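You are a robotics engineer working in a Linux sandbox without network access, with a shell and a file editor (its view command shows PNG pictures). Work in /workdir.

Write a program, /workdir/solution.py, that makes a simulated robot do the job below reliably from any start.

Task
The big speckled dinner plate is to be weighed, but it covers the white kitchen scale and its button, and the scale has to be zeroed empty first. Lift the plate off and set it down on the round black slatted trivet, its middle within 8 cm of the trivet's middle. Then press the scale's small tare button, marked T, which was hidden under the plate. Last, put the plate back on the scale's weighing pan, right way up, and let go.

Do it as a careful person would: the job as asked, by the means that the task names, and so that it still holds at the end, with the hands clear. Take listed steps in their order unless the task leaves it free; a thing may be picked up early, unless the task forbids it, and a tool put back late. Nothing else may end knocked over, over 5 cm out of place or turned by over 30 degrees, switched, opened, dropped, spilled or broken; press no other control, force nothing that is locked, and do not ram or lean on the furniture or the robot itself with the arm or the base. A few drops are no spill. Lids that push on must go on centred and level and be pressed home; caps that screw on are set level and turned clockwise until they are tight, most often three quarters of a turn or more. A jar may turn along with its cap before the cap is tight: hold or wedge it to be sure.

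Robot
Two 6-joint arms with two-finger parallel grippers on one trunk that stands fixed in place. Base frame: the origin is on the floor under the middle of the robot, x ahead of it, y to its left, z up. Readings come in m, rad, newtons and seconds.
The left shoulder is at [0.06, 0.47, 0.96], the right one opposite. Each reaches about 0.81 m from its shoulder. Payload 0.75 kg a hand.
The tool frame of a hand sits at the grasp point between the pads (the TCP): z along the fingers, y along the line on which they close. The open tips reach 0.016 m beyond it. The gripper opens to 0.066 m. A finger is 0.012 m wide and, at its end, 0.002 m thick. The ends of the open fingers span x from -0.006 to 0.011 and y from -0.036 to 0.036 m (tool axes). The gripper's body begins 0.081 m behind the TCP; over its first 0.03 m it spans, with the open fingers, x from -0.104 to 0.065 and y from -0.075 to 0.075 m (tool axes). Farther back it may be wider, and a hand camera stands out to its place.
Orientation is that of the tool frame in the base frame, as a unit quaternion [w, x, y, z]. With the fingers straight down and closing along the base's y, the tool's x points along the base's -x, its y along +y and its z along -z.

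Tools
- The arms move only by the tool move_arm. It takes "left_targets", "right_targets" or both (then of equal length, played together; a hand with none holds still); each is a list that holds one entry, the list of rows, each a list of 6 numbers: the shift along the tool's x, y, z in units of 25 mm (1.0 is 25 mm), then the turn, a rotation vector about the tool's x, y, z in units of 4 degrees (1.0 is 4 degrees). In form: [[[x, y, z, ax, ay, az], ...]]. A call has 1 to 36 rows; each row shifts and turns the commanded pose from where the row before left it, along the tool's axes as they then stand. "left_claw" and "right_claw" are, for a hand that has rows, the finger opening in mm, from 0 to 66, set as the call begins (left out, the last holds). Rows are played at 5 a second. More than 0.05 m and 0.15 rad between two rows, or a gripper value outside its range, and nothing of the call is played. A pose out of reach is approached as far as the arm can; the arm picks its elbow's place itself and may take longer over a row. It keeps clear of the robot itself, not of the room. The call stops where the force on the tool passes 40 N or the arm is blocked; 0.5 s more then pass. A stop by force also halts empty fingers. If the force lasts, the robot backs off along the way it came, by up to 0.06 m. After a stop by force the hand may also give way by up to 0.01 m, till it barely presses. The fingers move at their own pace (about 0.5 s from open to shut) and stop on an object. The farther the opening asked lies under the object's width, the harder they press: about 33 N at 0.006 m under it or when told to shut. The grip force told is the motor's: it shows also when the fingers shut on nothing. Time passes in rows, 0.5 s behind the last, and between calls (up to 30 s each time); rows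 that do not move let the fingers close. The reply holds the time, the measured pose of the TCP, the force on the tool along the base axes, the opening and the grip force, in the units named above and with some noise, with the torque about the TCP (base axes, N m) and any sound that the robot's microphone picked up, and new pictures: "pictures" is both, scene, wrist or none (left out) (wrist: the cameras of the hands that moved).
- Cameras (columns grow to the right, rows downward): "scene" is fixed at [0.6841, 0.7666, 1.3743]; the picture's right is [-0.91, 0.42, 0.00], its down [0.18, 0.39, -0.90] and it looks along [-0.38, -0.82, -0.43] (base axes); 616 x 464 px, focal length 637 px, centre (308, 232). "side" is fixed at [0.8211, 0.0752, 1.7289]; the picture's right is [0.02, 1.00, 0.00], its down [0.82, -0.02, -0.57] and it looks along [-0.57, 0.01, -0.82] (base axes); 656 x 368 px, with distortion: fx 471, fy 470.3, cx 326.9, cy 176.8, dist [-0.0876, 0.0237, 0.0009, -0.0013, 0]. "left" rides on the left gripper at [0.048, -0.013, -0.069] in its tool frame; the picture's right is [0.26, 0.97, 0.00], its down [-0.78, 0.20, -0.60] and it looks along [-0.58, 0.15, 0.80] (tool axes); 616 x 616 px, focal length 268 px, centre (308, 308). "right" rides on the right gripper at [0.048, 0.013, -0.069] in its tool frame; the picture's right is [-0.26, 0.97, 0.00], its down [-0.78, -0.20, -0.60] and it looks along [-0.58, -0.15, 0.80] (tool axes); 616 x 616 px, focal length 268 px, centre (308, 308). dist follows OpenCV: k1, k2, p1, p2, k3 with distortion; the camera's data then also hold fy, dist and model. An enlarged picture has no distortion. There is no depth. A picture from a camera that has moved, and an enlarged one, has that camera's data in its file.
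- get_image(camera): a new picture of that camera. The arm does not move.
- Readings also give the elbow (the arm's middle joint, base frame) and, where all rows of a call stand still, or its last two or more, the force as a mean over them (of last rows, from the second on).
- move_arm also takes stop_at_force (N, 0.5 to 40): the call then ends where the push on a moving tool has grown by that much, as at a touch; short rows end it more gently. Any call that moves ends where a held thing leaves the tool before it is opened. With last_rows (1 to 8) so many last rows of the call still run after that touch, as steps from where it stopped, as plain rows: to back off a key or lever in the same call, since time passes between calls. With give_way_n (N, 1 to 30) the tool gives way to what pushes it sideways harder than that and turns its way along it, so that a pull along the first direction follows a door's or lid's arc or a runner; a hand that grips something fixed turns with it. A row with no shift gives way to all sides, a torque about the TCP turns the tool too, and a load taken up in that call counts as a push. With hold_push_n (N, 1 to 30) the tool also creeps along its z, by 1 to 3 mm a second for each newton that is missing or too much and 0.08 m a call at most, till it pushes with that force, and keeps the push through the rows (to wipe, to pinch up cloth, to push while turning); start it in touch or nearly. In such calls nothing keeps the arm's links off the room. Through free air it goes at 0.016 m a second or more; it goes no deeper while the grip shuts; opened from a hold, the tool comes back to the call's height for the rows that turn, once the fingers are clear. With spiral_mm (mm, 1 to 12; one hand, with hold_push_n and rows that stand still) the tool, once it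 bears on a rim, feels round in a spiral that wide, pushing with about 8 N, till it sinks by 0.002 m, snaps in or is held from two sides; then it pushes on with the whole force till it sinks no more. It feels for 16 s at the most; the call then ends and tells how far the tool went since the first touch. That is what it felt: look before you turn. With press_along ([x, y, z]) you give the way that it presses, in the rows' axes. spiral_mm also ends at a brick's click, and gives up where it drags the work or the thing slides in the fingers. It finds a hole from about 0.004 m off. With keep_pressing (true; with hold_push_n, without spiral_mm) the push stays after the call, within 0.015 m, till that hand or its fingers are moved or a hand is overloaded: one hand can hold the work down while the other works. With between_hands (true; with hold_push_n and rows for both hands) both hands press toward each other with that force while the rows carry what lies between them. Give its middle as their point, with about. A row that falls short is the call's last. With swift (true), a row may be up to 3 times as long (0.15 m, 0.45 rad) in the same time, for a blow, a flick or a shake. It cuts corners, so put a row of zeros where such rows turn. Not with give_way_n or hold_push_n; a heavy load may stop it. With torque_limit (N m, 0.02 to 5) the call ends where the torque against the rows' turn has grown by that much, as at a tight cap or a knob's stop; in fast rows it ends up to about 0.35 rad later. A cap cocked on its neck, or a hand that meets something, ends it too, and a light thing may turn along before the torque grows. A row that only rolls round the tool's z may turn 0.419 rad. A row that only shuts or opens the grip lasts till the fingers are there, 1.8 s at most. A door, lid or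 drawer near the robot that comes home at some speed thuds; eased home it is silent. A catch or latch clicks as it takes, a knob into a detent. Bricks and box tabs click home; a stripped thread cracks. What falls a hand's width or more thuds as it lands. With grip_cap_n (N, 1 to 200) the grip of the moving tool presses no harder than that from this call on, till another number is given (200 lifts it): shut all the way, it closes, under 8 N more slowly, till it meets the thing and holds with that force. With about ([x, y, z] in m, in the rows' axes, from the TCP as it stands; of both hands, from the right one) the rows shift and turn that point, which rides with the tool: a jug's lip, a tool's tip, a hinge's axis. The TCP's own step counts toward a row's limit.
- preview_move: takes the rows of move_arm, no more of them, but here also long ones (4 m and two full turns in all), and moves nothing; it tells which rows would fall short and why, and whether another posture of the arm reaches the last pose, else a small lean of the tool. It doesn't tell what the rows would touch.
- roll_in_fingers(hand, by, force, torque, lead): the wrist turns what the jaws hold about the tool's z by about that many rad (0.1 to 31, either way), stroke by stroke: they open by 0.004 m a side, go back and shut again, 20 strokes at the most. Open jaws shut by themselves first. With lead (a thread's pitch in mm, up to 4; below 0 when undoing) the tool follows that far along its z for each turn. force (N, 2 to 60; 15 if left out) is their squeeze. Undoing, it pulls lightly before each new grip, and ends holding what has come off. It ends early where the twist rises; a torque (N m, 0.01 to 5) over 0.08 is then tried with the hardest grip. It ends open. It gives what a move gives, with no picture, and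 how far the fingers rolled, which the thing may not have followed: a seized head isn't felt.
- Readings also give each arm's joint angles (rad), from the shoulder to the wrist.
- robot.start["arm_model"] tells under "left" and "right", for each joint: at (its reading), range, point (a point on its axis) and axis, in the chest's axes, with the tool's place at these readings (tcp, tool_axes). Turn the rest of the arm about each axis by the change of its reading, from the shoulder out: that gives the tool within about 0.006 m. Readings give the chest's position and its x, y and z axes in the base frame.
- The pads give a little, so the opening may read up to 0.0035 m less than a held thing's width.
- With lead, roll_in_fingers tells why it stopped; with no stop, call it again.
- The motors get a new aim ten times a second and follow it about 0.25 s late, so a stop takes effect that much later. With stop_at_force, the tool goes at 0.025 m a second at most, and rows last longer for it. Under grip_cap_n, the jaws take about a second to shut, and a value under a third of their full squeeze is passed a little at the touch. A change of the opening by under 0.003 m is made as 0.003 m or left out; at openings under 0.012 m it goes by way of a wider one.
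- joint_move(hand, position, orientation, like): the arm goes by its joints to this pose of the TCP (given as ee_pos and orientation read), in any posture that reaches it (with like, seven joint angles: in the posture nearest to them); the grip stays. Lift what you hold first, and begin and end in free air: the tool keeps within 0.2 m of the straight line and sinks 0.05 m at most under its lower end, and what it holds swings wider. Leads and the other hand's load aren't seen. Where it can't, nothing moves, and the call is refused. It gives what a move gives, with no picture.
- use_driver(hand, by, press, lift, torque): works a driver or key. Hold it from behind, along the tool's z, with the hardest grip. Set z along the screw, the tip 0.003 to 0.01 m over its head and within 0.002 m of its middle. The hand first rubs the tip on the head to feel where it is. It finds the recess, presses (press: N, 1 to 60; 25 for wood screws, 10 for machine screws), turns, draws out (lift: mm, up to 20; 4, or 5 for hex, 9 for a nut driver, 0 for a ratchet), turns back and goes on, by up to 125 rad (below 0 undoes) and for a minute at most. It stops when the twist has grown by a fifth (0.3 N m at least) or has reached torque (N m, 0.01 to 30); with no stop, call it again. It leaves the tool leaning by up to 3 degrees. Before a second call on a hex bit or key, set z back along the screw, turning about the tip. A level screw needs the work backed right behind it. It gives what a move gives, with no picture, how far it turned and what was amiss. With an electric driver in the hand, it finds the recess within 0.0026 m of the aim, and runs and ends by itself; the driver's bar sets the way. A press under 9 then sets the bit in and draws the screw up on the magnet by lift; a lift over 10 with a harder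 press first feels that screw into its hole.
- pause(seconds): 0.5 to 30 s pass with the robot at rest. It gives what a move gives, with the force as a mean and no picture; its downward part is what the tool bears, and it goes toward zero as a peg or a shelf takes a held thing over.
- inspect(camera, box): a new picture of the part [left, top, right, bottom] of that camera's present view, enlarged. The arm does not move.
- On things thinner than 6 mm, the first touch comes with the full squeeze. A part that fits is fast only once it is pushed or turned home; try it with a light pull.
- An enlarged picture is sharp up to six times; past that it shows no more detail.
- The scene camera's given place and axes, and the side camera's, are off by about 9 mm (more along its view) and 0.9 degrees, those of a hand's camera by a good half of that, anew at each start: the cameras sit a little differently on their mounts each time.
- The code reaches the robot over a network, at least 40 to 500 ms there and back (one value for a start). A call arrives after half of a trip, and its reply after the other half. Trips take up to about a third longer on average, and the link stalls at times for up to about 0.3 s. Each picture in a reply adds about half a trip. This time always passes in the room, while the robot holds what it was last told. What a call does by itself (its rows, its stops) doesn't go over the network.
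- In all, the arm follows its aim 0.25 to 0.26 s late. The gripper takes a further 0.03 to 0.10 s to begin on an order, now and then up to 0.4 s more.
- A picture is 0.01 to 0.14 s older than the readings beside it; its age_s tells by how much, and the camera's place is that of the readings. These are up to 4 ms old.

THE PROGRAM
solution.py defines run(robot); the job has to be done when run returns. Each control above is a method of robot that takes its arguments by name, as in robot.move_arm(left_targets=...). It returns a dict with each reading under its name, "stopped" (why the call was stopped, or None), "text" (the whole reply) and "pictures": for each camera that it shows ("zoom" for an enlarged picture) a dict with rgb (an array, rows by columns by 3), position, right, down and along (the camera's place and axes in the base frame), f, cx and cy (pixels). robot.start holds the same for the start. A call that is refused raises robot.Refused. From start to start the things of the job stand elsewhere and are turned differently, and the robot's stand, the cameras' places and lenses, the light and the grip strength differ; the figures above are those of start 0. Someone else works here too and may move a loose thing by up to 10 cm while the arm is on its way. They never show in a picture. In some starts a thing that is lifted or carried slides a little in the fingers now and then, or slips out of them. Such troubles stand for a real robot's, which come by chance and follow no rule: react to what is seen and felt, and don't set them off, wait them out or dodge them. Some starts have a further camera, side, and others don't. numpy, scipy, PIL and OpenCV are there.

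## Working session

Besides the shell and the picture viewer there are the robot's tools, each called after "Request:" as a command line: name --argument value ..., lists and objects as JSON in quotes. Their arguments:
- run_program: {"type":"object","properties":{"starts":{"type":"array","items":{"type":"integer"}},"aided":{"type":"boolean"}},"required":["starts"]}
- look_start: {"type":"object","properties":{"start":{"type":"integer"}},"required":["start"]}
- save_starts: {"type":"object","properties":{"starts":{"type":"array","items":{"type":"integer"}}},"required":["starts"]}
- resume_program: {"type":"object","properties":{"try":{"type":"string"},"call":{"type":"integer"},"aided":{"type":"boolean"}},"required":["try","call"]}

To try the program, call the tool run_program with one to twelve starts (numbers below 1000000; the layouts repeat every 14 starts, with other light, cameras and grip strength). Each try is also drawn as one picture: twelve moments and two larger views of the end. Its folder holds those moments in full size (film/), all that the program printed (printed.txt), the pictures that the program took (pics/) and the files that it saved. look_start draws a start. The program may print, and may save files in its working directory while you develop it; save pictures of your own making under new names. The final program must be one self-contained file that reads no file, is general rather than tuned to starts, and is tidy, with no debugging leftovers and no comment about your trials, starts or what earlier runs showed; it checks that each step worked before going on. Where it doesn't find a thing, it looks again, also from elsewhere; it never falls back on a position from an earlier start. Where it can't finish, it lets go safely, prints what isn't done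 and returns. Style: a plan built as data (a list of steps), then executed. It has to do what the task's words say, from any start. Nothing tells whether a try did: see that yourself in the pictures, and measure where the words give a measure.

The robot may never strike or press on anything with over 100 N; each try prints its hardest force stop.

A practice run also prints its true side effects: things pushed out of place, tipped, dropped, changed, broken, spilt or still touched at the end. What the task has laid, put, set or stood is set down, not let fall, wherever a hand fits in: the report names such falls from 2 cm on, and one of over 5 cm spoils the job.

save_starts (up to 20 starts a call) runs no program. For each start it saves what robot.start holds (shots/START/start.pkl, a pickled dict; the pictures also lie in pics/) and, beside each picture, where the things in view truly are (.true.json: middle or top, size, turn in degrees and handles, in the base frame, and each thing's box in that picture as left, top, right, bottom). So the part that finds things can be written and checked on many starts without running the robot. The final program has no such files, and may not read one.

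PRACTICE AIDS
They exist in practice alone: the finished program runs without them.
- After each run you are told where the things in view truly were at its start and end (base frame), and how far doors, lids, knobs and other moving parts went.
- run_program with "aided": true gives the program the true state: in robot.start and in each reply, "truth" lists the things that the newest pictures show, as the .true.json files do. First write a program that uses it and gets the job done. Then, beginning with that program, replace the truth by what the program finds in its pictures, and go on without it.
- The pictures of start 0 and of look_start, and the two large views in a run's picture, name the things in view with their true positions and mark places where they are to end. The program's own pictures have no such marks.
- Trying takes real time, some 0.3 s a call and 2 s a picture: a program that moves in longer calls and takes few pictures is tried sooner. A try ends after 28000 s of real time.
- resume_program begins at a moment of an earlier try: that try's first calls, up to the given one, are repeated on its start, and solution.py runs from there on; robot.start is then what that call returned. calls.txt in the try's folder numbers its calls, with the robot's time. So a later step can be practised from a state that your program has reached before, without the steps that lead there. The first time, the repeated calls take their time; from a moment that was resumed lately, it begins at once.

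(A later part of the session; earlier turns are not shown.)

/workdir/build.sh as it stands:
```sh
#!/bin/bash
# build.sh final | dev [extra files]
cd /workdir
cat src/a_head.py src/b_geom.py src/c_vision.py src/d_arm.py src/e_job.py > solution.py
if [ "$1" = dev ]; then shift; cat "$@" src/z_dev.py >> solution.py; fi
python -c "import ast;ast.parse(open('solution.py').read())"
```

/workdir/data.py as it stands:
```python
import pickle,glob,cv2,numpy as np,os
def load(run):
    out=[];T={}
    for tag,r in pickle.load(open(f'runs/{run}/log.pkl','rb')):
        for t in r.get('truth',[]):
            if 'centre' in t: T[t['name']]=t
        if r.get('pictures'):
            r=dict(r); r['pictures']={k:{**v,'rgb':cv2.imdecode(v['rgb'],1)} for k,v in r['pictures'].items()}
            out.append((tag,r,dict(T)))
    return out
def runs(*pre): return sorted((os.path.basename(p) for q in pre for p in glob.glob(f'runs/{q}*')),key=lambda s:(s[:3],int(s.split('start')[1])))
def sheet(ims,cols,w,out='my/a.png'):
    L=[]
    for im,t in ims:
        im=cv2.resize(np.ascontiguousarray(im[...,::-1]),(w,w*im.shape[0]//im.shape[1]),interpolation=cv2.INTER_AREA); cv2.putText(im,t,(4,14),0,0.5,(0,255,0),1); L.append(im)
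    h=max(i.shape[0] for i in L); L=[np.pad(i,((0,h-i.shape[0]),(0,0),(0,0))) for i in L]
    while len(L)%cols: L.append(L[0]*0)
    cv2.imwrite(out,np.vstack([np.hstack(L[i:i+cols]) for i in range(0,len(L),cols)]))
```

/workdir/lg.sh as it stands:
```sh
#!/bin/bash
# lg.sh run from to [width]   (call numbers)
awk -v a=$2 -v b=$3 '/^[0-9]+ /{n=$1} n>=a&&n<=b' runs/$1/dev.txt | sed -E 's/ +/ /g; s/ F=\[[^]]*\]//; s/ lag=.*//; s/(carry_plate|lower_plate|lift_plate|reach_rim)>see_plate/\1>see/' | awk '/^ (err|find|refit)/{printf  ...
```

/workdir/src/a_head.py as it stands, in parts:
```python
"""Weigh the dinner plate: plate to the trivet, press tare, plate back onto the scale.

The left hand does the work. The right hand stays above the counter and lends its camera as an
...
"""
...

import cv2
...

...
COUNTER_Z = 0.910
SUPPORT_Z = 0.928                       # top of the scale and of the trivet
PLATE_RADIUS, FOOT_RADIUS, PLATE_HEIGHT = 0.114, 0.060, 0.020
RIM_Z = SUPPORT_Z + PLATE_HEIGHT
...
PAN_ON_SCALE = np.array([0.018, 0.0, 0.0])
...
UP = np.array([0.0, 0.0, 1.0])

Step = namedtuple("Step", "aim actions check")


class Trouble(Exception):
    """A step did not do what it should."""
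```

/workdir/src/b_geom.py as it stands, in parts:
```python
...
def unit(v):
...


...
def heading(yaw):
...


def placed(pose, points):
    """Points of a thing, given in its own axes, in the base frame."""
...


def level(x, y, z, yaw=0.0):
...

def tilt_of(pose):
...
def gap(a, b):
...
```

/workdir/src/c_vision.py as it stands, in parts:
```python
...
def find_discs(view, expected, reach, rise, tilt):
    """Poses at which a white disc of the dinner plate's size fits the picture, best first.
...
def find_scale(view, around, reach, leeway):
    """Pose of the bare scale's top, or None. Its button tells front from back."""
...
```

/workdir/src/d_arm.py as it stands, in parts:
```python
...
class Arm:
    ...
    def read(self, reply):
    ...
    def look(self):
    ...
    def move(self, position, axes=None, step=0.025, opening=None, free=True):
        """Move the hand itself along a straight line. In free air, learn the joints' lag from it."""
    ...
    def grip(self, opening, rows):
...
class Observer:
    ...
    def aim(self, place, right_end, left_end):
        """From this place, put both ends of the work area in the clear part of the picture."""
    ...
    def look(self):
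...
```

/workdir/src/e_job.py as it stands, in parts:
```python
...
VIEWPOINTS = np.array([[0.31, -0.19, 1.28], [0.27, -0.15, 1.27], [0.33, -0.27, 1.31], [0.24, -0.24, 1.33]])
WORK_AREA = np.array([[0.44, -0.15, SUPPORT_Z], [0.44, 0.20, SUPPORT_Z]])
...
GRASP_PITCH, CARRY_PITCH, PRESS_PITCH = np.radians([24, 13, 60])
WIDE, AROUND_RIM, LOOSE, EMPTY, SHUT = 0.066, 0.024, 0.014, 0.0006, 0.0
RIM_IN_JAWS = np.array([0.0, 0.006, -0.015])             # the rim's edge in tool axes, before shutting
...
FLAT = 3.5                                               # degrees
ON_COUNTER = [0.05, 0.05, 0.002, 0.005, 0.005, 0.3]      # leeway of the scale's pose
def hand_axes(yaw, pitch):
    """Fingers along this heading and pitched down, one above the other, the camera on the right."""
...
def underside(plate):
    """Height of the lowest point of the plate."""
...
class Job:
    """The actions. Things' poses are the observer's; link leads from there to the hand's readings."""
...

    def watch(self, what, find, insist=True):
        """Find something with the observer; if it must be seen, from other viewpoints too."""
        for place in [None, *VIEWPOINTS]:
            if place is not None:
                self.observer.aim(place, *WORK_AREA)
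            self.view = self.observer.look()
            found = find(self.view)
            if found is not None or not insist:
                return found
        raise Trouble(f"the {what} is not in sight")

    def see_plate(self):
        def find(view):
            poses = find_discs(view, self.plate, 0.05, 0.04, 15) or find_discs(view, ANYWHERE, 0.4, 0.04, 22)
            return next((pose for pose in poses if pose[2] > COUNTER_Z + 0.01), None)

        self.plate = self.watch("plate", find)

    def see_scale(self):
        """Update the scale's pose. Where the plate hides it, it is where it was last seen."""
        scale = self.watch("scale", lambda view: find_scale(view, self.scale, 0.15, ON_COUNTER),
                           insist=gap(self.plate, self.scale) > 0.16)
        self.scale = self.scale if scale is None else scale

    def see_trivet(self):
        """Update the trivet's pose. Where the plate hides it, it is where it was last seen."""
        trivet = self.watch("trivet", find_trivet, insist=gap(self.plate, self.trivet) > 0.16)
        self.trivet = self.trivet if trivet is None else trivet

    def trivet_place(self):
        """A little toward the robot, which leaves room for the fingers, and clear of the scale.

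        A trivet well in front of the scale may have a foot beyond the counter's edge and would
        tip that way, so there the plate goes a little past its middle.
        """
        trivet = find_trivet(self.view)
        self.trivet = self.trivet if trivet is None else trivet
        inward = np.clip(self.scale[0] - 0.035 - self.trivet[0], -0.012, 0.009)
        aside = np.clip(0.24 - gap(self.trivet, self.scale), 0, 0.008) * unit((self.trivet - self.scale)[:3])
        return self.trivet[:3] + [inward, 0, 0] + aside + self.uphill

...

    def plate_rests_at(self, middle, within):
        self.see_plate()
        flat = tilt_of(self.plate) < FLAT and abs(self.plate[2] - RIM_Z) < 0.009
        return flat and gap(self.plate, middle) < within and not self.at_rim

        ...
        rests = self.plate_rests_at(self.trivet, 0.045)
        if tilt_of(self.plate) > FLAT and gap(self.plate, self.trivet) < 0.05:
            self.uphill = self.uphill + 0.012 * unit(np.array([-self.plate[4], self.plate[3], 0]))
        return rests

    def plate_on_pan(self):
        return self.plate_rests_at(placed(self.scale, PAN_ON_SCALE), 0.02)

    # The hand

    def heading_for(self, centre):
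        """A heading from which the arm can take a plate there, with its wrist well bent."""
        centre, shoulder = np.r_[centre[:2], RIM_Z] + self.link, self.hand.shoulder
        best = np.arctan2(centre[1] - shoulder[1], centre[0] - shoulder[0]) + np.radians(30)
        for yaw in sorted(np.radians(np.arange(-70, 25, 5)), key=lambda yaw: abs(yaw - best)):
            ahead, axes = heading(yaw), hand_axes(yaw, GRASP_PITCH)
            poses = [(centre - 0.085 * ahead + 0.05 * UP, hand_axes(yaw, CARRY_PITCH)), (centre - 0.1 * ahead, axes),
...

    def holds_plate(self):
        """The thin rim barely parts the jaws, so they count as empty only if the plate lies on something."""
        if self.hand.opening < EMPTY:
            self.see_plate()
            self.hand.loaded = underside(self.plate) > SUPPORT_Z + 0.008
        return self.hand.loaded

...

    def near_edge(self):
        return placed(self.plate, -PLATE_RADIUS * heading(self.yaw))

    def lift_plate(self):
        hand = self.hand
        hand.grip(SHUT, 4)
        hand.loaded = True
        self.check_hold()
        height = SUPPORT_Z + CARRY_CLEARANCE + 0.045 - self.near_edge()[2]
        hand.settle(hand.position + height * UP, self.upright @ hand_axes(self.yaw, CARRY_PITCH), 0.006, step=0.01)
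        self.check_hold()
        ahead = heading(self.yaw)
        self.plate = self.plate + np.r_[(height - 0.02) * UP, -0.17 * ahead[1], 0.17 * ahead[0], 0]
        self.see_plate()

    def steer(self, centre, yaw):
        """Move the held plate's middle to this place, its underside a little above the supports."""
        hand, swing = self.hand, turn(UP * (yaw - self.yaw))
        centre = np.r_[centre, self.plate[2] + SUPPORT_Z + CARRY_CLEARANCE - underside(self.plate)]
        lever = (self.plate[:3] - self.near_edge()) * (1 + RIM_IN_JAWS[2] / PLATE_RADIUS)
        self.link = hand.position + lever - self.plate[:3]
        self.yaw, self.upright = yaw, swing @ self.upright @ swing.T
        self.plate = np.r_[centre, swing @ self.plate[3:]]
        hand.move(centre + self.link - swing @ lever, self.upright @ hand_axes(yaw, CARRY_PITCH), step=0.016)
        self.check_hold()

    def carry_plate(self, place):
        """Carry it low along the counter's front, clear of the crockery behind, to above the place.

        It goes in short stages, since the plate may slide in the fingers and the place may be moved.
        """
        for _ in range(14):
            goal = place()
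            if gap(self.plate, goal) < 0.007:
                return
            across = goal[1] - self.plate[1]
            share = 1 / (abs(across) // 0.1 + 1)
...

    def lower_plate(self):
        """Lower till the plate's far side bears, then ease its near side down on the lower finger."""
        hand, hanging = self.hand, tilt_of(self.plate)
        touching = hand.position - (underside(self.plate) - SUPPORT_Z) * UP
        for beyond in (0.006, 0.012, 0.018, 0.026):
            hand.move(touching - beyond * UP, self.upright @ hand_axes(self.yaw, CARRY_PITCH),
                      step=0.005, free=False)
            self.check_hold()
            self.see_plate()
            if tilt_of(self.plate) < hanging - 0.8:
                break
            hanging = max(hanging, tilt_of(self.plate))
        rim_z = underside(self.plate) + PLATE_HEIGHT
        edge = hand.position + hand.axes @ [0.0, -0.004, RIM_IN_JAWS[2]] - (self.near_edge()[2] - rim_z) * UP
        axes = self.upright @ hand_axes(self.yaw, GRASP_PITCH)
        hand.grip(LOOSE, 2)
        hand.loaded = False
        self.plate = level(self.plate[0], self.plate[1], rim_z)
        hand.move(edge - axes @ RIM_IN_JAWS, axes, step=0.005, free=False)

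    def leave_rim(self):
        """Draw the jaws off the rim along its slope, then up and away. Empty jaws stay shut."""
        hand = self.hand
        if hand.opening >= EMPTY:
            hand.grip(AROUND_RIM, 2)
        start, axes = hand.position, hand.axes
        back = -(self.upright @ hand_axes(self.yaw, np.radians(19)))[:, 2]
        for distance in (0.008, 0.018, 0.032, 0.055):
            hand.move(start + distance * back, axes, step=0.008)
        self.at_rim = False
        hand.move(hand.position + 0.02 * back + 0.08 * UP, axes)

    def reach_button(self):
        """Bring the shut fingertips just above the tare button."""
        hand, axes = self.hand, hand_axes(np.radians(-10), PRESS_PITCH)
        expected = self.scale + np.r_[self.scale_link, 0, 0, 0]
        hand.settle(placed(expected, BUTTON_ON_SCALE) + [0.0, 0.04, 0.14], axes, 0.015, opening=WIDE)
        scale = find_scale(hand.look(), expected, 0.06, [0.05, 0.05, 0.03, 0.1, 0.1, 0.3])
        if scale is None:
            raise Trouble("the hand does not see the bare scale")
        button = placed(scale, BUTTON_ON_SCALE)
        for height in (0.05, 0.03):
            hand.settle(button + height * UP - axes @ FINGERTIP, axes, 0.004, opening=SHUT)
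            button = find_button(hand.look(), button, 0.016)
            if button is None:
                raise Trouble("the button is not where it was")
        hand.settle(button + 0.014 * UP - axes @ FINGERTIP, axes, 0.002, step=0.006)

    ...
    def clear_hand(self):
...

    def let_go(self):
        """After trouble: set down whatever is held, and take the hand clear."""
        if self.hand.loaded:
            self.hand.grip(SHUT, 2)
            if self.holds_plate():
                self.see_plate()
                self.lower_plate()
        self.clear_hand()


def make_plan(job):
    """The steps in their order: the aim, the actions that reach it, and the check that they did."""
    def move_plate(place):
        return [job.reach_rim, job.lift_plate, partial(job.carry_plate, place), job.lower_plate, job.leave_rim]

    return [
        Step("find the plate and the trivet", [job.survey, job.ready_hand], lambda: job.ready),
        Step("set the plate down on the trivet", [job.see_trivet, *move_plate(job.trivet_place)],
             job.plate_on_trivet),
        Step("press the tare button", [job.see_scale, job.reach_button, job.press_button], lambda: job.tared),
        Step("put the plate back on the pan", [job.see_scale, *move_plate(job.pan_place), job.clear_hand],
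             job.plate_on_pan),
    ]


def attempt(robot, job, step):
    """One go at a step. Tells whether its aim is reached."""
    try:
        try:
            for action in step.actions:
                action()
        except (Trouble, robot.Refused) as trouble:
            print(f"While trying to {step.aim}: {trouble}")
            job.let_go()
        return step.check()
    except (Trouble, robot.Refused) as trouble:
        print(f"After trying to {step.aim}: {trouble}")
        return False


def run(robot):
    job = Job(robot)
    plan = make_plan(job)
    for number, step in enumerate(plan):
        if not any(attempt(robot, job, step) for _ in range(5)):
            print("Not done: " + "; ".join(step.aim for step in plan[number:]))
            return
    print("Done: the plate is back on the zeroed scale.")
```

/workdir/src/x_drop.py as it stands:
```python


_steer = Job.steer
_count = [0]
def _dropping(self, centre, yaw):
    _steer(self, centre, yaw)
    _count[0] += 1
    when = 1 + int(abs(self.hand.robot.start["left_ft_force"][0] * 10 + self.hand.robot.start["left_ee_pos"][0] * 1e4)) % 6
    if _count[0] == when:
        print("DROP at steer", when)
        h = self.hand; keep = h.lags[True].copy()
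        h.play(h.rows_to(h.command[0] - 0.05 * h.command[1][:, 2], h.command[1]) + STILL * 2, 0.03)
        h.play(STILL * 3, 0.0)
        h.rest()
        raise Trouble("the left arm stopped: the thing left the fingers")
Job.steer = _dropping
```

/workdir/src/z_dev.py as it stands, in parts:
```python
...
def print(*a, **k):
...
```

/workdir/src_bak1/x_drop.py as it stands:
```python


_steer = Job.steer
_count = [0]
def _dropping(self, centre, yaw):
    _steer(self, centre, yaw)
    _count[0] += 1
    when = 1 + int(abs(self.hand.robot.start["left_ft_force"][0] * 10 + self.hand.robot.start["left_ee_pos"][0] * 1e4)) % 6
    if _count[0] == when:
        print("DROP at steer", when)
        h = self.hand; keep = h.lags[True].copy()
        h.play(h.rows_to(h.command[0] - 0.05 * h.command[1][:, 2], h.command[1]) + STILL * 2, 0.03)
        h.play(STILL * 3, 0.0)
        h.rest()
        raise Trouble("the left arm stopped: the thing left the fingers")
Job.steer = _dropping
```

```bash
cd /workdir && python - <<'EOF'
p='src/e_job.py'; s=open(p).read()
def rep(a,b):
    global s
    assert s.count(a)==1,(s.count(a),a)
    s=s.replace(a,b)
def between(a,b,new):
    global s
    i=s.index(a); j=s.index(b,i) if b else len(s)
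    s=s[:i]+new+s[j:]

between('    def see_plate(self):','    def trivet_place','''    def see_plate(self):
        def find(view):
            poses = find_discs(view, self.plate, 0.05, 0.04, 15) or find_discs(view, self.plate, 0.12, 0.06, 25)
            return next((pose for pose in poses if underside(pose) > COUNTER_Z - 0.008), None)

        self.plate = self.watch("plate", find)

    def glimpse_plate(self):
        """For setting down and letting go, which have to go on even if the plate can't be seen."""
        with suppress(Trouble):
            self.see_plate()

    def see_scale(self):
        """Where the plate hides the scale, it is where it was last seen."""
        if gap(self.plate, self.scale) > 0.17:
            self.scale = self.watch("scale", lambda view: find_scale(view, self.scale, 0.15, ON_COUNTER))

    def see_trivet(self):
        """Where the plate hides the trivet, it is where it was last seen."""
        if gap(self.plate, self.trivet) > 0.17:
            self.trivet = self.watch("trivet", find_trivet)

''')
between('    def watch(self','    def see_plate','''    def watch(self, what, find):
        """Find something with the observer, if need be from other viewpoints."""
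        for place in [None, *VIEWPOINTS]:
            if place is not None:
                self.observer.aim(place, *WORK_AREA)
            self.view = self.observer.look()
            found = find(self.view)
            if found is not None:
                return found
        raise Trouble(f"the {what} is not in sight")

''')
between('    def plate_rests_at','    # The hand','''    def near_edge(self):
        return placed(self.plate, -PLATE_RADIUS * heading(self.yaw))

    def droop(self):
        """By how many degrees the plate slopes down from the hand."""
        return np.degrees((self.near_edge()[2] - self.plate[2]) / PLATE_RADIUS)

    # Checks

    def check_ready(self):
        require(self.ready, "the hand is not ready")

    def check_hold(self):
        require(self.hand.opening >= EMPTY, "the plate is not firmly in the fingers")

    def check_rest(self, middle, within):
        require(not self.at_rim, "the hand is still at the plate")
        require(gap(self.plate, middle) < within, "the plate is not at its place")
        require(tilt_of(self.plate) < FLAT and abs(self.plate[2] - RIM_Z) < 0.009, "the plate does not lie flat on it")

    def check_on_trivet(self):
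        """If the plate leans, the next go sets it down farther uphill."""
        self.see_plate()
        if tilt_of(self.plate) > FLAT and gap(self.plate, self.trivet) < 0.05:
            self.uphill = self.uphill + 0.012 * unit(np.array([-self.plate[4], self.plate[3], 0]))
        self.check_rest(self.trivet, 0.045)

    def check_tared(self):
        require(self.tared, "the button has not clicked")

    def check_on_pan(self):
        require(self.tared, "the button has not clicked")
        self.see_plate()
        self.check_rest(placed(self.scale, PAN_ON_SCALE), 0.02)

''')
rep('''        require(self.tared, "the button has not clicked")
        self.see_plate()''','''        self.see_plate()''')
between('    def holds_plate','    def lift_plate','')
rep('''        hand.move(centre + self.link - swing @ lever, self.upright @ hand_axes(yaw, CARRY_PITCH), step=0.016)
''','''        hand.move(centre + self.link - swing @ lever, self.upright @ hand_axes(yaw, CARRY_PITCH), step=0.016)
''')
between('    def lower_plate','    def reach_button','''    def lower_plate(self):
        """Lower till the plate bears, then ease its near side down on the lower finger."""
        hand, hanging = self.hand, self.droop()
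        touching = hand.position - max(0, underside(self.plate) - SUPPORT_Z) * UP
        for beyond in (0.006, 0.012, 0.018, 0.026):
            hand.move(touching - beyond * UP, self.upright @ hand_axes(self.yaw, CARRY_PITCH),
                      step=0.005, free=False)
            self.glimpse_plate()
            held_up = hand.position[2] - (touching[2] - beyond) > 0.009
            if held_up or self.droop() < hanging - 0.8 or underside(self.plate) < COUNTER_Z + 0.004:
                break
            hanging = max(hanging, self.droop())
        rim_z = underside(self.plate) + PLATE_HEIGHT
        edge = hand.position + hand.axes @ [0.0, -0.004, RIM_IN_JAWS[2]] - (self.near_edge()[2] - rim_z) * UP
        axes = self.upright @ hand_axes(self.yaw, GRASP_PITCH)
        hand.grip(LOOSE, 2)
        hand.loaded = False
        self.plate = level(self.plate[0], self.plate[1], rim_z)
        hand.move(edge - axes @ RIM_IN_JAWS, axes, step=0.005, free=False)
        hand.move(edge - axes @ RIM_IN_JAWS - 0.002 * UP, axes, opening=AROUND_RIM, free=False)

    def leave_rim(self):
        """Draw the jaws off the rim along its slope. If the plate comes along, ease the finger off it."""
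        hand = self.hand
        start, axes = hand.position, hand.axes
        back = -(self.upright @ hand_axes(self.yaw, np.radians(19)))[:, 2]
        self.glimpse_plate()
        for distance in (0.008, 0.018, 0.032, 0.055):
            before = self.plate
            hand.move(start + distance * back, axes, step=0.008, free=distance > 0.03)
            self.glimpse_plate()
            if gap(self.plate, before) > 0.004:
                start = start + (-0.006 if self.droop() > 0.3 else 0.006) * UP
        self.at_rim = False
        hand.move(hand.position + 0.02 * back + 0.08 * UP, axes)

''')
between('    def let_go','def make_plan','''    def bears_plate(self):
        """The thin rim barely parts the jaws, so where they read shut, see whether it rises with them."""
        hand = self.hand
        hand.grip(SHUT, 2)
        self.glimpse_plate()
        if hand.opening < EMPTY:
            low = self.near_edge()[2]
            hand.move(hand.position + 0.012 * UP, step=0.006, free=False)
            self.glimpse_plate()
            hand.loaded = self.near_edge()[2] > low + 0.004
        return hand.loaded

    def let_go(self):
        """After trouble: set down whatever is held, and take the hand clear."""
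        if self.hand.loaded and self.bears_plate():
            self.lower_plate()
        self.clear_hand()


''')
between('def make_plan',None,'''def make_plan(job):
    """The steps in their order: the aim, the actions that reach it, and the check that they did."""
    def move_plate(place):
        return [job.reach_rim, job.lift_plate, partial(job.carry_plate, place), job.lower_plate, job.leave_rim]

    return [
        Step("find the plate and the trivet", [job.survey, job.ready_hand], job.check_ready),
        Step("set the plate down on the trivet", [job.see_trivet, *move_plate(job.trivet_place)],
             job.check_on_trivet),
        Step("press the tare button", [job.see_scale, job.reach_button, job.press_button], job.check_tared),
        Step("put the plate back on the pan", [job.see_scale, *move_plate(job.pan_place), job.clear_hand],
             job.check_on_pan),
    ]


def goes_well(robot, aim, actions):
    try:
        for action in actions:
            action()
    except (Trouble, robot.Refused) as trouble:
        print(f"While trying to {aim}: {trouble}")
        return False
    return True


def attempt(robot, job, step):
    """One go at a step. Tells whether its aim is reached."""
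    if not goes_well(robot, step.aim, step.actions):
        for _ in range(3):
            if goes_well(robot, "let go", [job.let_go]):
                break
    return goes_well(robot, step.aim, [step.check])


def run(robot):
    job = Job(robot)
    plan = make_plan(job)
    for number, step in enumerate(plan):
        if not any(attempt(robot, job, step) for _ in range(5)):
            print("Not done: " + "; ".join(step.aim for step in plan[number:]))
            return
    print("Done: the plate is back on the zeroed scale.")
''')
open(p,'w').write(s)
p='src/a_head.py'; s=open(p).read()
rep('''    """A step did not do what it should."""

''','''    """A step did not do what it should."""


def require(condition, complaint):
    if not condition:
        raise Trouble(complaint)

''')
open(p,'w').write(s)
EOF
sed -n 1,40p src/e_job.py; ./build.sh dev src/x_drop.py
```

```text
# ---------------------------------------------------------------- the job

VIEWPOINTS = np.array([[0.31, -0.19, 1.28], [0.27, -0.15, 1.27], [0.33, -0.27, 1.31], [0.24, -0.24, 1.33]])
WORK_AREA = np.array([[0.44, -0.15, SUPPORT_Z], [0.44, 0.20, SUPPORT_Z]])
ANYWHERE = level(0.45, 0.05, RIM_Z)                      # middle of a search over the whole counter
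SIDE_POSTURE = [1.1, 0.0, 0.0, 2.4, 1.6, -0.8, 0.4]      # forearm rolled so that the jaws close vertically
GRASP_PITCH, CARRY_PITCH, PRESS_PITCH = np.radians([24, 13, 60])
WIDE, AROUND_RIM, LOOSE, EMPTY, SHUT = 0.066, 0.024, 0.014, 0.0006, 0.0
RIM_IN_JAWS = np.array([0.0, 0.006, -0.015])             # the rim's edge in tool axes, before shutting
FINGERTIP = np.array([0.0, 0.0, 0.016])
CARRY_CLEARANCE = 0.017
FLAT = 3.5                                               # degrees
ON_COUNTER = [0.05, 0.05, 0.002, 0.005, 0.005, 0.3]      # leeway of the scale's pose


def hand_axes(yaw, pitch):
    """Fingers along this heading and pitched down, one above the other, the camera on the right."""
    along = np.cos(pitch) * heading(yaw) - np.sin(pitch) * UP
    right = heading(yaw - np.pi / 2)
    return np.column_stack([right, np.cross(along, right), along])


def underside(plate):
    """Height of the lowest point of the plate."""
    return min(placed(plate, CIRCLE * FOOT_RADIUS - PLATE_HEIGHT * UP)[:, 2].min(),
               placed(plate, RIM)[:, 2].min() - 0.004)


class Job:
    """The actions. Things' poses are the observer's; link leads from there to the hand's readings."""

    def __init__(self, robot):
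        self.hand, self.observer = Arm(robot, "left"), Observer(Arm(robot, "right"))
        self.plate = self.trivet = self.scale = None
        self.link, self.scale_link = np.zeros(3), None
        self.yaw, self.upright, self.uphill = 0.0, np.eye(3), np.zeros(3)
        self.view = None
        self.ready = self.at_rim = self.tared = False

    # Looking
```

```bash
cd /workdir && sed -i 's/underside(pose) > COUNTER_Z - 0.008/underside(pose) > COUNTER_Z - 0.015/' src/e_job.py && ./build.sh dev src/x_drop.py
```

```text
(no output)
```

Request:
run_program --starts '[1014,28,32,27,31,35]' --aided true

```text
start 1014: the program ran to its end; ended at 151 s after 154 calls; force stops 0; side effects: none; picture: runs/018_start1014/film.png
truly, at the start (base frame, m): dinner plate middle [0.399, 0.055, 0.939], turned -90.0 degrees; trivet top [0.395, -0.168, 0.928], turned 14.0 degrees; kitchen scale tare button middle [0.335, 0.0, 0.929], slid to -0.0 (shut 0.0, open 0.002); kitchen scale pan top [0.439, 0.055, 0.928], turned -90.0 degrees; trivet middle [0.395, -0.168, 0.919], turned 14.0 degrees; kitchen scale middle [0.421, 0.055, 0.919], turned -90.0 degrees; sauce bowl middle [0.615, -0.115, 0.944], turned -90.0 degrees; serving plate middle [0.63, 0.125, 0.92], turned -90.0 degrees
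truly, at the end (base frame, m): dinner plate middle [0.432, 0.061, 0.939], turned -84.0 degrees; trivet top [0.395, -0.168, 0.928], turned 14.0 degrees; kitchen scale tare button middle [0.335, 0.0, 0.929], slid to -0.0 (shut 0.0, open 0.002); kitchen scale pan top [0.439, 0.055, 0.928], turned -90.0 degrees; kitchen scale middle [0.421, 0.055, 0.919], turned -90.0 degrees; trivet middle [0.395, -0.168, 0.919], turned 14.0 degrees; sauce bowl middle [0.615, -0.115, 0.944], turned -90.0 degrees; serving plate middle [0.63, 0.125, 0.92], turned -90.0 degrees
truly, parts that move: kitchen scale tare button slides from 0 (shut) to 2 (open) mm: -0 at the start, -0 to 2 on the way, -0 at the end; right pan cupboard door turns from 0 (shut) to 108 (open) degrees: 0 at the start, 0 to 0 on the way, 0 at the end; top drawer unit drawer slides from 0 (shut) to 475 (open) mm: 0 at the start, 0 to 0 on the way, 0 at the end
DROP at steer 3
While trying to set the plate down on the trivet: the left arm stopped: the thing left the fingers
While trying to set the plate down on the trivet: the plate is not at its place
Done: the plate is back on the zeroed scale.

start 28: the program ran to its end; ended at 153 s after 156 calls; force stops 0; side effects: none; picture: runs/018_start28/film.png
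truly, at the start (base frame, m): dinner plate middle [0.449, 0.255, 0.939], turned -90.0 degrees; trivet top [0.446, -0.076, 0.928], turned -36.0 degrees; kitchen scale pan top [0.489, 0.255, 0.928], turned -90.0 degrees; kitchen scale middle [0.471, 0.255, 0.919], turned -90.0 degrees; igniter button middle [0.54, -0.657, 0.951], slid to -0.0 (shut 0.0, open 0.006); front left burner knob middle [0.522, -0.722, 0.954], turned to 0.0 degrees (shut 0.0, open 170.0); trivet middle [0.446, -0.076, 0.919], turned -36.0 degrees; chilli seed bowl middle [0.64, -0.45, 0.929], turned -90.0 degrees; steel skimmer middle [0.608, -0.765, 1.103], turned -142.0 degrees
truly, at the end (base frame, m): dinner plate middle [0.483, 0.257, 0.939], turned -83.0 degrees; trivet top [0.446, -0.076, 0.928], turned -36.0 degrees; kitchen scale tare button middle [0.385, 0.2, 0.929], slid to -0.0 (shut 0.0, open 0.002); kitchen scale pan top [0.489, 0.255, 0.928], turned -90.0 degrees; kitchen scale middle [0.471, 0.255, 0.919], turned -90.0 degrees; trivet middle [0.446, -0.076, 0.919], turned -36.0 degrees; serving plate middle [0.68, 0.325, 0.92], turned -90.0 degrees; sauce bowl middle [0.665, 0.085, 0.944], turned -90.0 degrees; tablespoon middle [0.625, -0.285, 0.919], turned 82.0 degrees
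truly, parts that move: igniter button slides from 0 (shut) to 6 (open) mm: -0 at the start, -0 to -0 on the way, -0 at the end; front left burner knob turns from 0 (shut) to 170 (open) degrees: 0 at the start, 0 to 0 on the way, 0 at the end; kitchen scale tare button slides from 0 (shut) to 2 (open) mm: -0 at the start, -0 to 2 on the way, -0 at the end; right pan cupboard door turns from 0 (shut) to 108 (open) degrees: 0 at the start, 0 to 0 on the way, 0 at the end; top drawer unit drawer slides from 0 (shut) to 475 (open) mm: 0 at the start, 0 to 0 on the way, 0 at the end; second drawer unit drawer slides from 0 (shut) to 475 (open) mm: 0 at the start, 0 to 0 on the way, 0 at the end
DROP at steer 3
While trying to set the plate down on the trivet: the left arm stopped: the thing left the fingers
While trying to set the plate down on the trivet: the plate is not at its place
Done: the plate is back on the zeroed scale.

start 32: the program ran to its end; ended at 150 s after 114 calls; force stops 0; side effects: none; picture: runs/018_start32/film.png
truly, at the start (base frame, m): dinner plate middle [0.399, 0.255, 0.939], turned -90.0 degrees; trivet top [0.356, 0.033, 0.928], turned 63.0 degrees; kitchen scale tare button middle [0.335, 0.2, 0.929], slid to -0.0 (shut 0.0, open 0.002); kitchen scale pan top [0.439, 0.255, 0.928], turned -90.0 degrees; kitchen scale middle [0.421, 0.255, 0.919], turned -90.0 degrees; igniter button middle [0.49, -0.657, 0.951], slid to -0.0 (shut 0.0, open 0.006); serving plate middle [0.63, 0.325, 0.92], turned -90.0 degrees; front left burner knob middle [0.472, -0.722, 0.954], turned to 0.0 degrees (shut 0.0, open 170.0); chilli seed bowl middle [0.59, -0.45, 0.929], turned -90.0 degrees; trivet middle [0.356, 0.033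, 0.919], turned 63.0 degrees; steel skimmer middle [0.558, -0.765, 1.103], turned -142.0 degrees; teaspoon middle [0.64, 0.495, 0.917], turned -10.0 degrees; steel kadai middle [0.622, -0.71, 1.076], turned -89.0 degrees; garlic bulb middle [0.6, 0.635, 0.947], turned -70.0 degrees; tablespoon middle [0.575, -0.285, 0.919], turned 82.0 degrees; sauce bowl middle [0.615, 0.085, 0.944], turned -90.0 degrees
truly, at the end (base frame, m): dinner plate middle [0.435, 0.257, 0.939], turned -89.0 degrees; trivet top [0.356, 0.033, 0.928], turned 63.0 degrees; kitchen scale tare button middle [0.335, 0.2, 0.929], slid to -0.0 (shut 0.0, open 0.002); kitchen scale pan top [0.439, 0.255, 0.928], turned -90.0 degrees; kitchen scale middle [0.421, 0.255, 0.919], turned -90.0 degrees; trivet middle [0.356, 0.033, 0.919], turned 63.0 degrees; serving plate middle [0.63, 0.325, 0.92], turned -90.0 degrees; tablespoon middle [0.575, -0.285, 0.919], turned 82.0 degrees; sauce bowl middle [0.615, 0.085, 0.944], turned -90.0 degrees
truly, parts that move: kitchen scale tare button slides from 0 (shut) to 2 (open) mm: -0 at the start, -0 to 2 on the way, -0 at the end; igniter button slides from 0 (shut) to 6 (open) mm: -0 at the start, -0 to -0 on the way, -0 at the end; front left burner knob turns from 0 (shut) to 170 (open) degrees: 0 at the start, 0 to 0 on the way, 0 at the end; right pan cupboard door turns from 0 (shut) to 108 (open) degrees: 0 at the start, 0 to 0 on the way, 0 at the end; top drawer unit drawer slides from 0 (shut) to 475 (open) mm: 0 at the start, 0 to 0 on the way, 0 at the end
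DROP at steer 3
While trying to set the plate down on the trivet: the left arm stopped: the thing left the fingers
Done: the plate is back on the zeroed scale.

start 27: the program ran to its end; ended at 173 s after 152 calls; force stops 0; side effects: none; picture: runs/018_start27/film.png
truly, at the start (base frame, m): dinner plate middle [0.449, 0.205, 0.939], turned -90.0 degrees; trivet top [0.429, -0.111, 0.928], turned -174.0 degrees; kitchen scale pan top [0.489, 0.205, 0.928], turned -90.0 degrees; kitchen scale middle [0.471, 0.205, 0.919], turned -90.0 degrees; trivet middle [0.429, -0.111, 0.919], turned -174.0 degrees; serving plate middle [0.68, 0.275, 0.92], turned -90.0 degrees; sauce bowl middle [0.665, 0.035, 0.944], turned -90.0 degrees
truly, at the end (base frame, m): dinner plate middle [0.482, 0.203, 0.939], turned -82.0 degrees; trivet top [0.429, -0.112, 0.928], turned -174.0 degrees; kitchen scale tare button middle [0.385, 0.15, 0.929], slid to -0.0 (shut 0.0, open 0.002); kitchen scale pan top [0.489, 0.205, 0.928], turned -90.0 degrees; kitchen scale middle [0.471, 0.205, 0.919], turned -90.0 degrees; trivet middle [0.429, -0.112, 0.919], turned -174.0 degrees; serving plate middle [0.68, 0.275, 0.92], turned -90.0 degrees; sauce bowl middle [0.665, 0.035, 0.944], turned -90.0 degrees; tablespoon middle [0.625, -0.335, 0.919], turned 82.0 degrees
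truly, parts that move: kitchen scale tare button slides from 0 (shut) to 2 (open) mm: -0 at the start, -0 to 2 on the way, -0 at the end; right pan cupboard door turns from 0 (shut) to 108 (open) degrees: 0 at the start, 0 to 0 on the way, 0 at the end; top drawer unit drawer slides from 0 (shut) to 475 (open) mm: 0 at the start, 0 to 0 on the way, 0 at the end; second drawer unit drawer slides from 0 (shut) to 475 (open) mm: 0 at the start, 0 to 0 on the way, 0 at the end
DROP at steer 6
While trying to put the plate back on the pan: the left arm stopped: the thing left the fingers
While trying to put the plate back on the pan: the plate is not at its place
Done: the plate is back on the zeroed scale.

start 31: the program ran to its end; ended at 137 s after 119 calls; force stops 0; side effects: none; picture: runs/018_start31/film.png
truly, at the start (base frame, m): dinner plate middle [0.499, 0.155, 0.939], turned -90.0 degrees; trivet top [0.481, -0.085, 0.928], turned -122.0 degrees; kitchen scale tare button middle [0.435, 0.1, 0.929], slid to -0.0 (shut 0.0, open 0.002); kitchen scale pan top [0.539, 0.155, 0.928], turned -90.0 degrees; trivet middle [0.481, -0.085, 0.919], turned -122.0 degrees; kitchen scale middle [0.521, 0.155, 0.919], turned -90.0 degrees
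truly, at the end (base frame, m): dinner plate middle [0.53, 0.155, 0.939], turned -89.0 degrees; trivet top [0.481, -0.085, 0.928], turned -122.0 degrees; kitchen scale tare button middle [0.435, 0.1, 0.929], slid to -0.0 (shut 0.0, open 0.002); kitchen scale pan top [0.539, 0.155, 0.928], turned -90.0 degrees; kitchen scale middle [0.521, 0.155, 0.919], turned -90.0 degrees; trivet middle [0.481, -0.085, 0.919], turned -122.0 degrees; serving plate middle [0.73, 0.225, 0.92], turned -90.0 degrees; sauce bowl middle [0.715, -0.015, 0.944], turned -90.0 degrees
truly, parts that move: kitchen scale tare button slides from 0 (shut) to 2 (open) mm: -0 at the start, -0 to 2 on the way, -0 at the end; right pan cupboard door turns from 0 (shut) to 108 (open) degrees: 0 at the start, 0 to 0 on the way, 0 at the end; top drawer unit drawer slides from 0 (shut) to 475 (open) mm: 0 at the start, 0 to 0 on the way, 0 at the end
DROP at steer 3
While trying to set the plate down on the trivet: the left arm stopped: the thing left the fingers
Done: the plate is back on the zeroed scale.

start 35: the program ran to its end; ended at 186 s after 149 calls; force stops 0; side effects: none; picture: runs/018_start35/film.png
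truly, at the start (base frame, m): dinner plate middle [0.449, 0.205, 0.939], turned -90.0 degrees; trivet top [0.438, -0.067, 0.928], turned 25.0 degrees; kitchen scale pan top [0.489, 0.205, 0.928], turned -90.0 degrees; trivet middle [0.438, -0.067, 0.919], turned 25.0 degrees; kitchen scale middle [0.471, 0.205, 0.919], turned -90.0 degrees; serving plate middle [0.68, 0.275, 0.92], turned -90.0 degrees; sauce bowl middle [0.665, 0.035, 0.944], turned -90.0 degrees
truly, at the end (base frame, m): dinner plate middle [0.485, 0.206, 0.939], turned -82.0 degrees; trivet top [0.438, -0.067, 0.928], turned 25.0 degrees; kitchen scale tare button middle [0.385, 0.15, 0.929], slid to -0.0 (shut 0.0, open 0.002); kitchen scale pan top [0.489, 0.205, 0.928], turned -90.0 degrees; kitchen scale middle [0.471, 0.205, 0.919], turned -90.0 degrees; trivet middle [0.438, -0.067, 0.919], turned 25.0 degrees; serving plate middle [0.68, 0.275, 0.92], turned -90.0 degrees; sauce bowl middle [0.665, 0.035, 0.944], turned -90.0 degrees; tablespoon middle [0.625, -0.335, 0.919], turned 82.0 degrees
truly, parts that move: kitchen scale tare button slides from 0 (shut) to 2 (open) mm: -0 at the start, -0 to 2 on the way, -0 at the end; right pan cupboard door turns from 0 (shut) to 108 (open) degrees: 0 at the start, 0 to 0 on the way, 0 at the end; top drawer unit drawer slides from 0 (shut) to 475 (open) mm: 0 at the start, 0 to 0 on the way, 0 at the end
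DROP at steer 3
While trying to set the plate down on the trivet: the left arm stopped: the thing left the fingers
While trying to set the plate down on the trivet: the plate is not at its place
Done: the plate is back on the zeroed scale.
```

```bash
cd /workdir && python rep.py 018; python t13.py 018; ./lg.sh 018_start28 36 62 230
```

```text
018_start27 n=152 gf=34 tilt=15 z=0.975 !DROP at steer 6 !While trying to put the plate back on the pan: the left arm stopped: the thing left t !While trying to put the plate back on the pan: the plate is not at its place
018_start28 n=156 gf=31 tilt=13 z=0.982 !DROP at steer 3 !While trying to set the plate down on the trivet: the left arm stopped: the thing lef !While trying to set the plate down on the trivet: the plate is not at its place
018_start31 n=119 gf=24 tilt=12 z=0.97 !DROP at steer 3 !While trying to set the plate down on the trivet: the left arm stopped: the thing lef
018_start32 n=114 gf=33 tilt=8 z=0.976 !DROP at steer 3 !While trying to set the plate down on the trivet: the left arm stopped: the thing lef
018_start35 n=149 gf=24 tilt=14 z=0.973 !DROP at steer 3 !While trying to set the plate down on the trivet: the left arm stopped: the thing lef !While trying to set the plate down on the trivet: the plate is not at its place
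018_start1014 n=154 gf=33 tilt=10 z=0.978 !DROP at steer 3 !While trying to set the plate down on the trivet: the left arm stopped: the thing lef 41:let_go>bears:plate[-1, 0, 5] !While trying to set the plate down on the trivet: the plate is not at its place
018_start27 grab25 z=950 d=108 | rel46 z=958 d=113 t=0 drag=2 | grab82 z=945 d=107 | grab123 z=951 d=106 | rel141 z=955 d=120 t=0 drag=0
018_start28 grab26 z=945 d=97 | grab70 z=926 d=98 | rel85 z=956 d=108 t=0 drag=0 | grab121 z=948 d=97 | rel145 z=953 d=107 t=0 drag=0
018_start31 grab25 z=959 d=102 | grab87 z=959 d=103 | rel108 z=956 d=109 t=0 drag=0
018_start32 grab25 z=950 d=98 | grab82 z=950 d=99 | rel103 z=955 d=106 t=0 drag=0
018_start35 grab25 z=947 d=99 | grab69 z=945 d=101 | rel81 z=949 d=104 t=0 drag=0 | grab117 z=945 d=101 | rel138 z=946 d=104 t=0 drag=0
018_start1014 grab25 z=952 d=101 | grab74 z=951 d=103 | rel86 z=960 d=107 t=0 drag=0 | grab122 z=953 d=102 | rel143 z=954 d=107 t=0 drag=0

36 t=36.3 carry_plate>_dropping>steer l [0.3169, 0.0419, 0.9741] w=0.0024 gf=30.5 plate=([0.407, 0.009, 0.959], 6, -109.0) err=[ 0.3 1. -0.9] rot=[-0.3 0.2 -0.1]
!!!! DROP at steer 3
37 t=37.7 carry_plate>_dropping l [0.2724, 0.0501, 0.9793] w=0.0305 gf=0.0 plate=([0.39, 0.015, 0.935], 13, -108.0)
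38 t=39.1 carry_plate>_dropping l [0.2723, 0.0504, 0.9796] w=0.0 gf=21.1 
39 t=39.9 carry_plate>_dropping l [0.2722, 0.051, 0.9787] w=0.0 gf=21.4 
!!!! While trying to set the plate down on the trivet: the left arm stopped: the thing left the fingers
40 t=40.9 let_go>bears_plate l [0.2723, 0.0512, 0.9782] w=0.0 gf=21.7 
41 let_go>bears_plate>glimpse_plate>see_plate PIC right find_discs -> [] find_discs -> [0.3706 0.0098 0.9456] [-11.4 -6.5 0. ]
42 t=42.7 let_go>bears_plate l [0.2723, 0.049, 0.9979] w=0.0 gf=21.3  err=[ 0. -2.2 7.7] rot=[-0.3 -0.5 -0.3]
43 let_go>bears_plate>glimpse_plate>see_plate PIC right find_discs -> [0.3706 0.0099 0.9455] [-11.4 -6.6 0. ]
44 let_go>clear_hand>leave_rim>glimpse_plate>see_plate PIC right find_discs -> [0.3706 0.0098 0.9456] [-11.4 -6.7 0. ]
45 t=44.2 let_go>clear_hand>leave_rim l [0.2638, 0.0514, 0.998] w=0.0 gf=21.8  err=[-1.3 0. -2.5] rot=[ 0.2 -0.3 -0. ]
46 let_go>clear_hand>leave_rim>glimpse_plate>see_plate PIC right find_discs -> [0.3705 0.0097 0.9457] [-11.4 -6.6 -0. ]
47 t=45.8 let_go>clear_hand>leave_rim l [0.254, 0.0547, 1.0014] w=0.0 gf=21.7  err=[-2.1 0.4 -2.3] rot=[0.3 0.2 0. ]
48 let_go>clear_hand>leave_rim>glimpse_plate>see_plate PIC right find_discs -> [0.3706 0.0096 0.9459] [-11.4 -6.7 -0. ]
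49 t=47.3 let_go>clear_hand>leave_rim l [0.2436, 0.0587, 1.006] w=0.0 gf=21.1  err=[ 0. 0.2 -2.3] rot=[0.3 0.1 0.1]
50 let_go>clear_hand>leave_rim>glimpse_plate>see_plate PIC right find_discs -> [0.3708 0.0102 0.9452] [-11.3 -6.6 0. ]
51 t=49.1 let_go>clear_hand>leave_rim l [0.2224, 0.0669, 1.0158] w=0.0 gf=21.2  err=[-0.5 1.6 0.1] rot=[ 0.1 -0. 0.1]
52 let_go>clear_hand>leave_rim>glimpse_plate>see_plate PIC right find_discs -> [0.3706 0.01 0.9455] [-11.4 -6.5 0. ]
53 t=51.0 let_go>clear_hand>leave_rim l [0.2033, 0.0726, 1.1] w=0.0 gf=21.1  err=[-1.1 -0.2 -2.3] rot=[ 0.1 -0.1 0.1]
54 t=52.0 let_go>clear_hand l [0.2032, 0.0725, 1.1005] w=0.0 gf=21.4  err=[-0.1 -0.1 0.5] rot=[-0.1 -0.1 0. ]
55 t=54.0 let_go>clear_hand l [0.2032, 0.0723, 1.1008] w=0.0659 gf=0.0 
56 check_on_trivet>see_plate PIC right find_discs -> [0.3709 0.0099 0.9455] [-11.4 -6.6 0. ]
!!!! While trying to set the plate down on the trivet: the plate is not at its place
57 reach_rim>see PIC right find_discs -> [0.371 0.01 0.9455] [-11.4 -6.7 0. ]
58 reach_rim>heading_for PREVIEW every row is in reach
59 t=56.0 reach_rim l [0.222, 0.0996, 1.0517] w=0.0659 gf=0.1  err=[-1.2 0.6 1.3] rot=[-0.1 -0.2 -0.2]
60 reach_rim PIC left find_discs -> [0.3914 0.0193 0.9443] [-10.7 -6.5 -0. ]
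61 t=58.0 reach_rim l [0.2353, 0.0931, 0.9673] w=0.024 gf=0.1  err=[-0.2 -2. -0.6] rot=[-0.1 0.1 -0.1]
62 t=59.1 reach_rim l [0.2513, 0.0871, 0.9513] w=0.024 gf=0.1  err=[0.5 0.1 1.2] rot=[-0.2 0.1 0. ]
```

```bash
cd /workdir && ./build.sh dev
```

```text
(no output)
```

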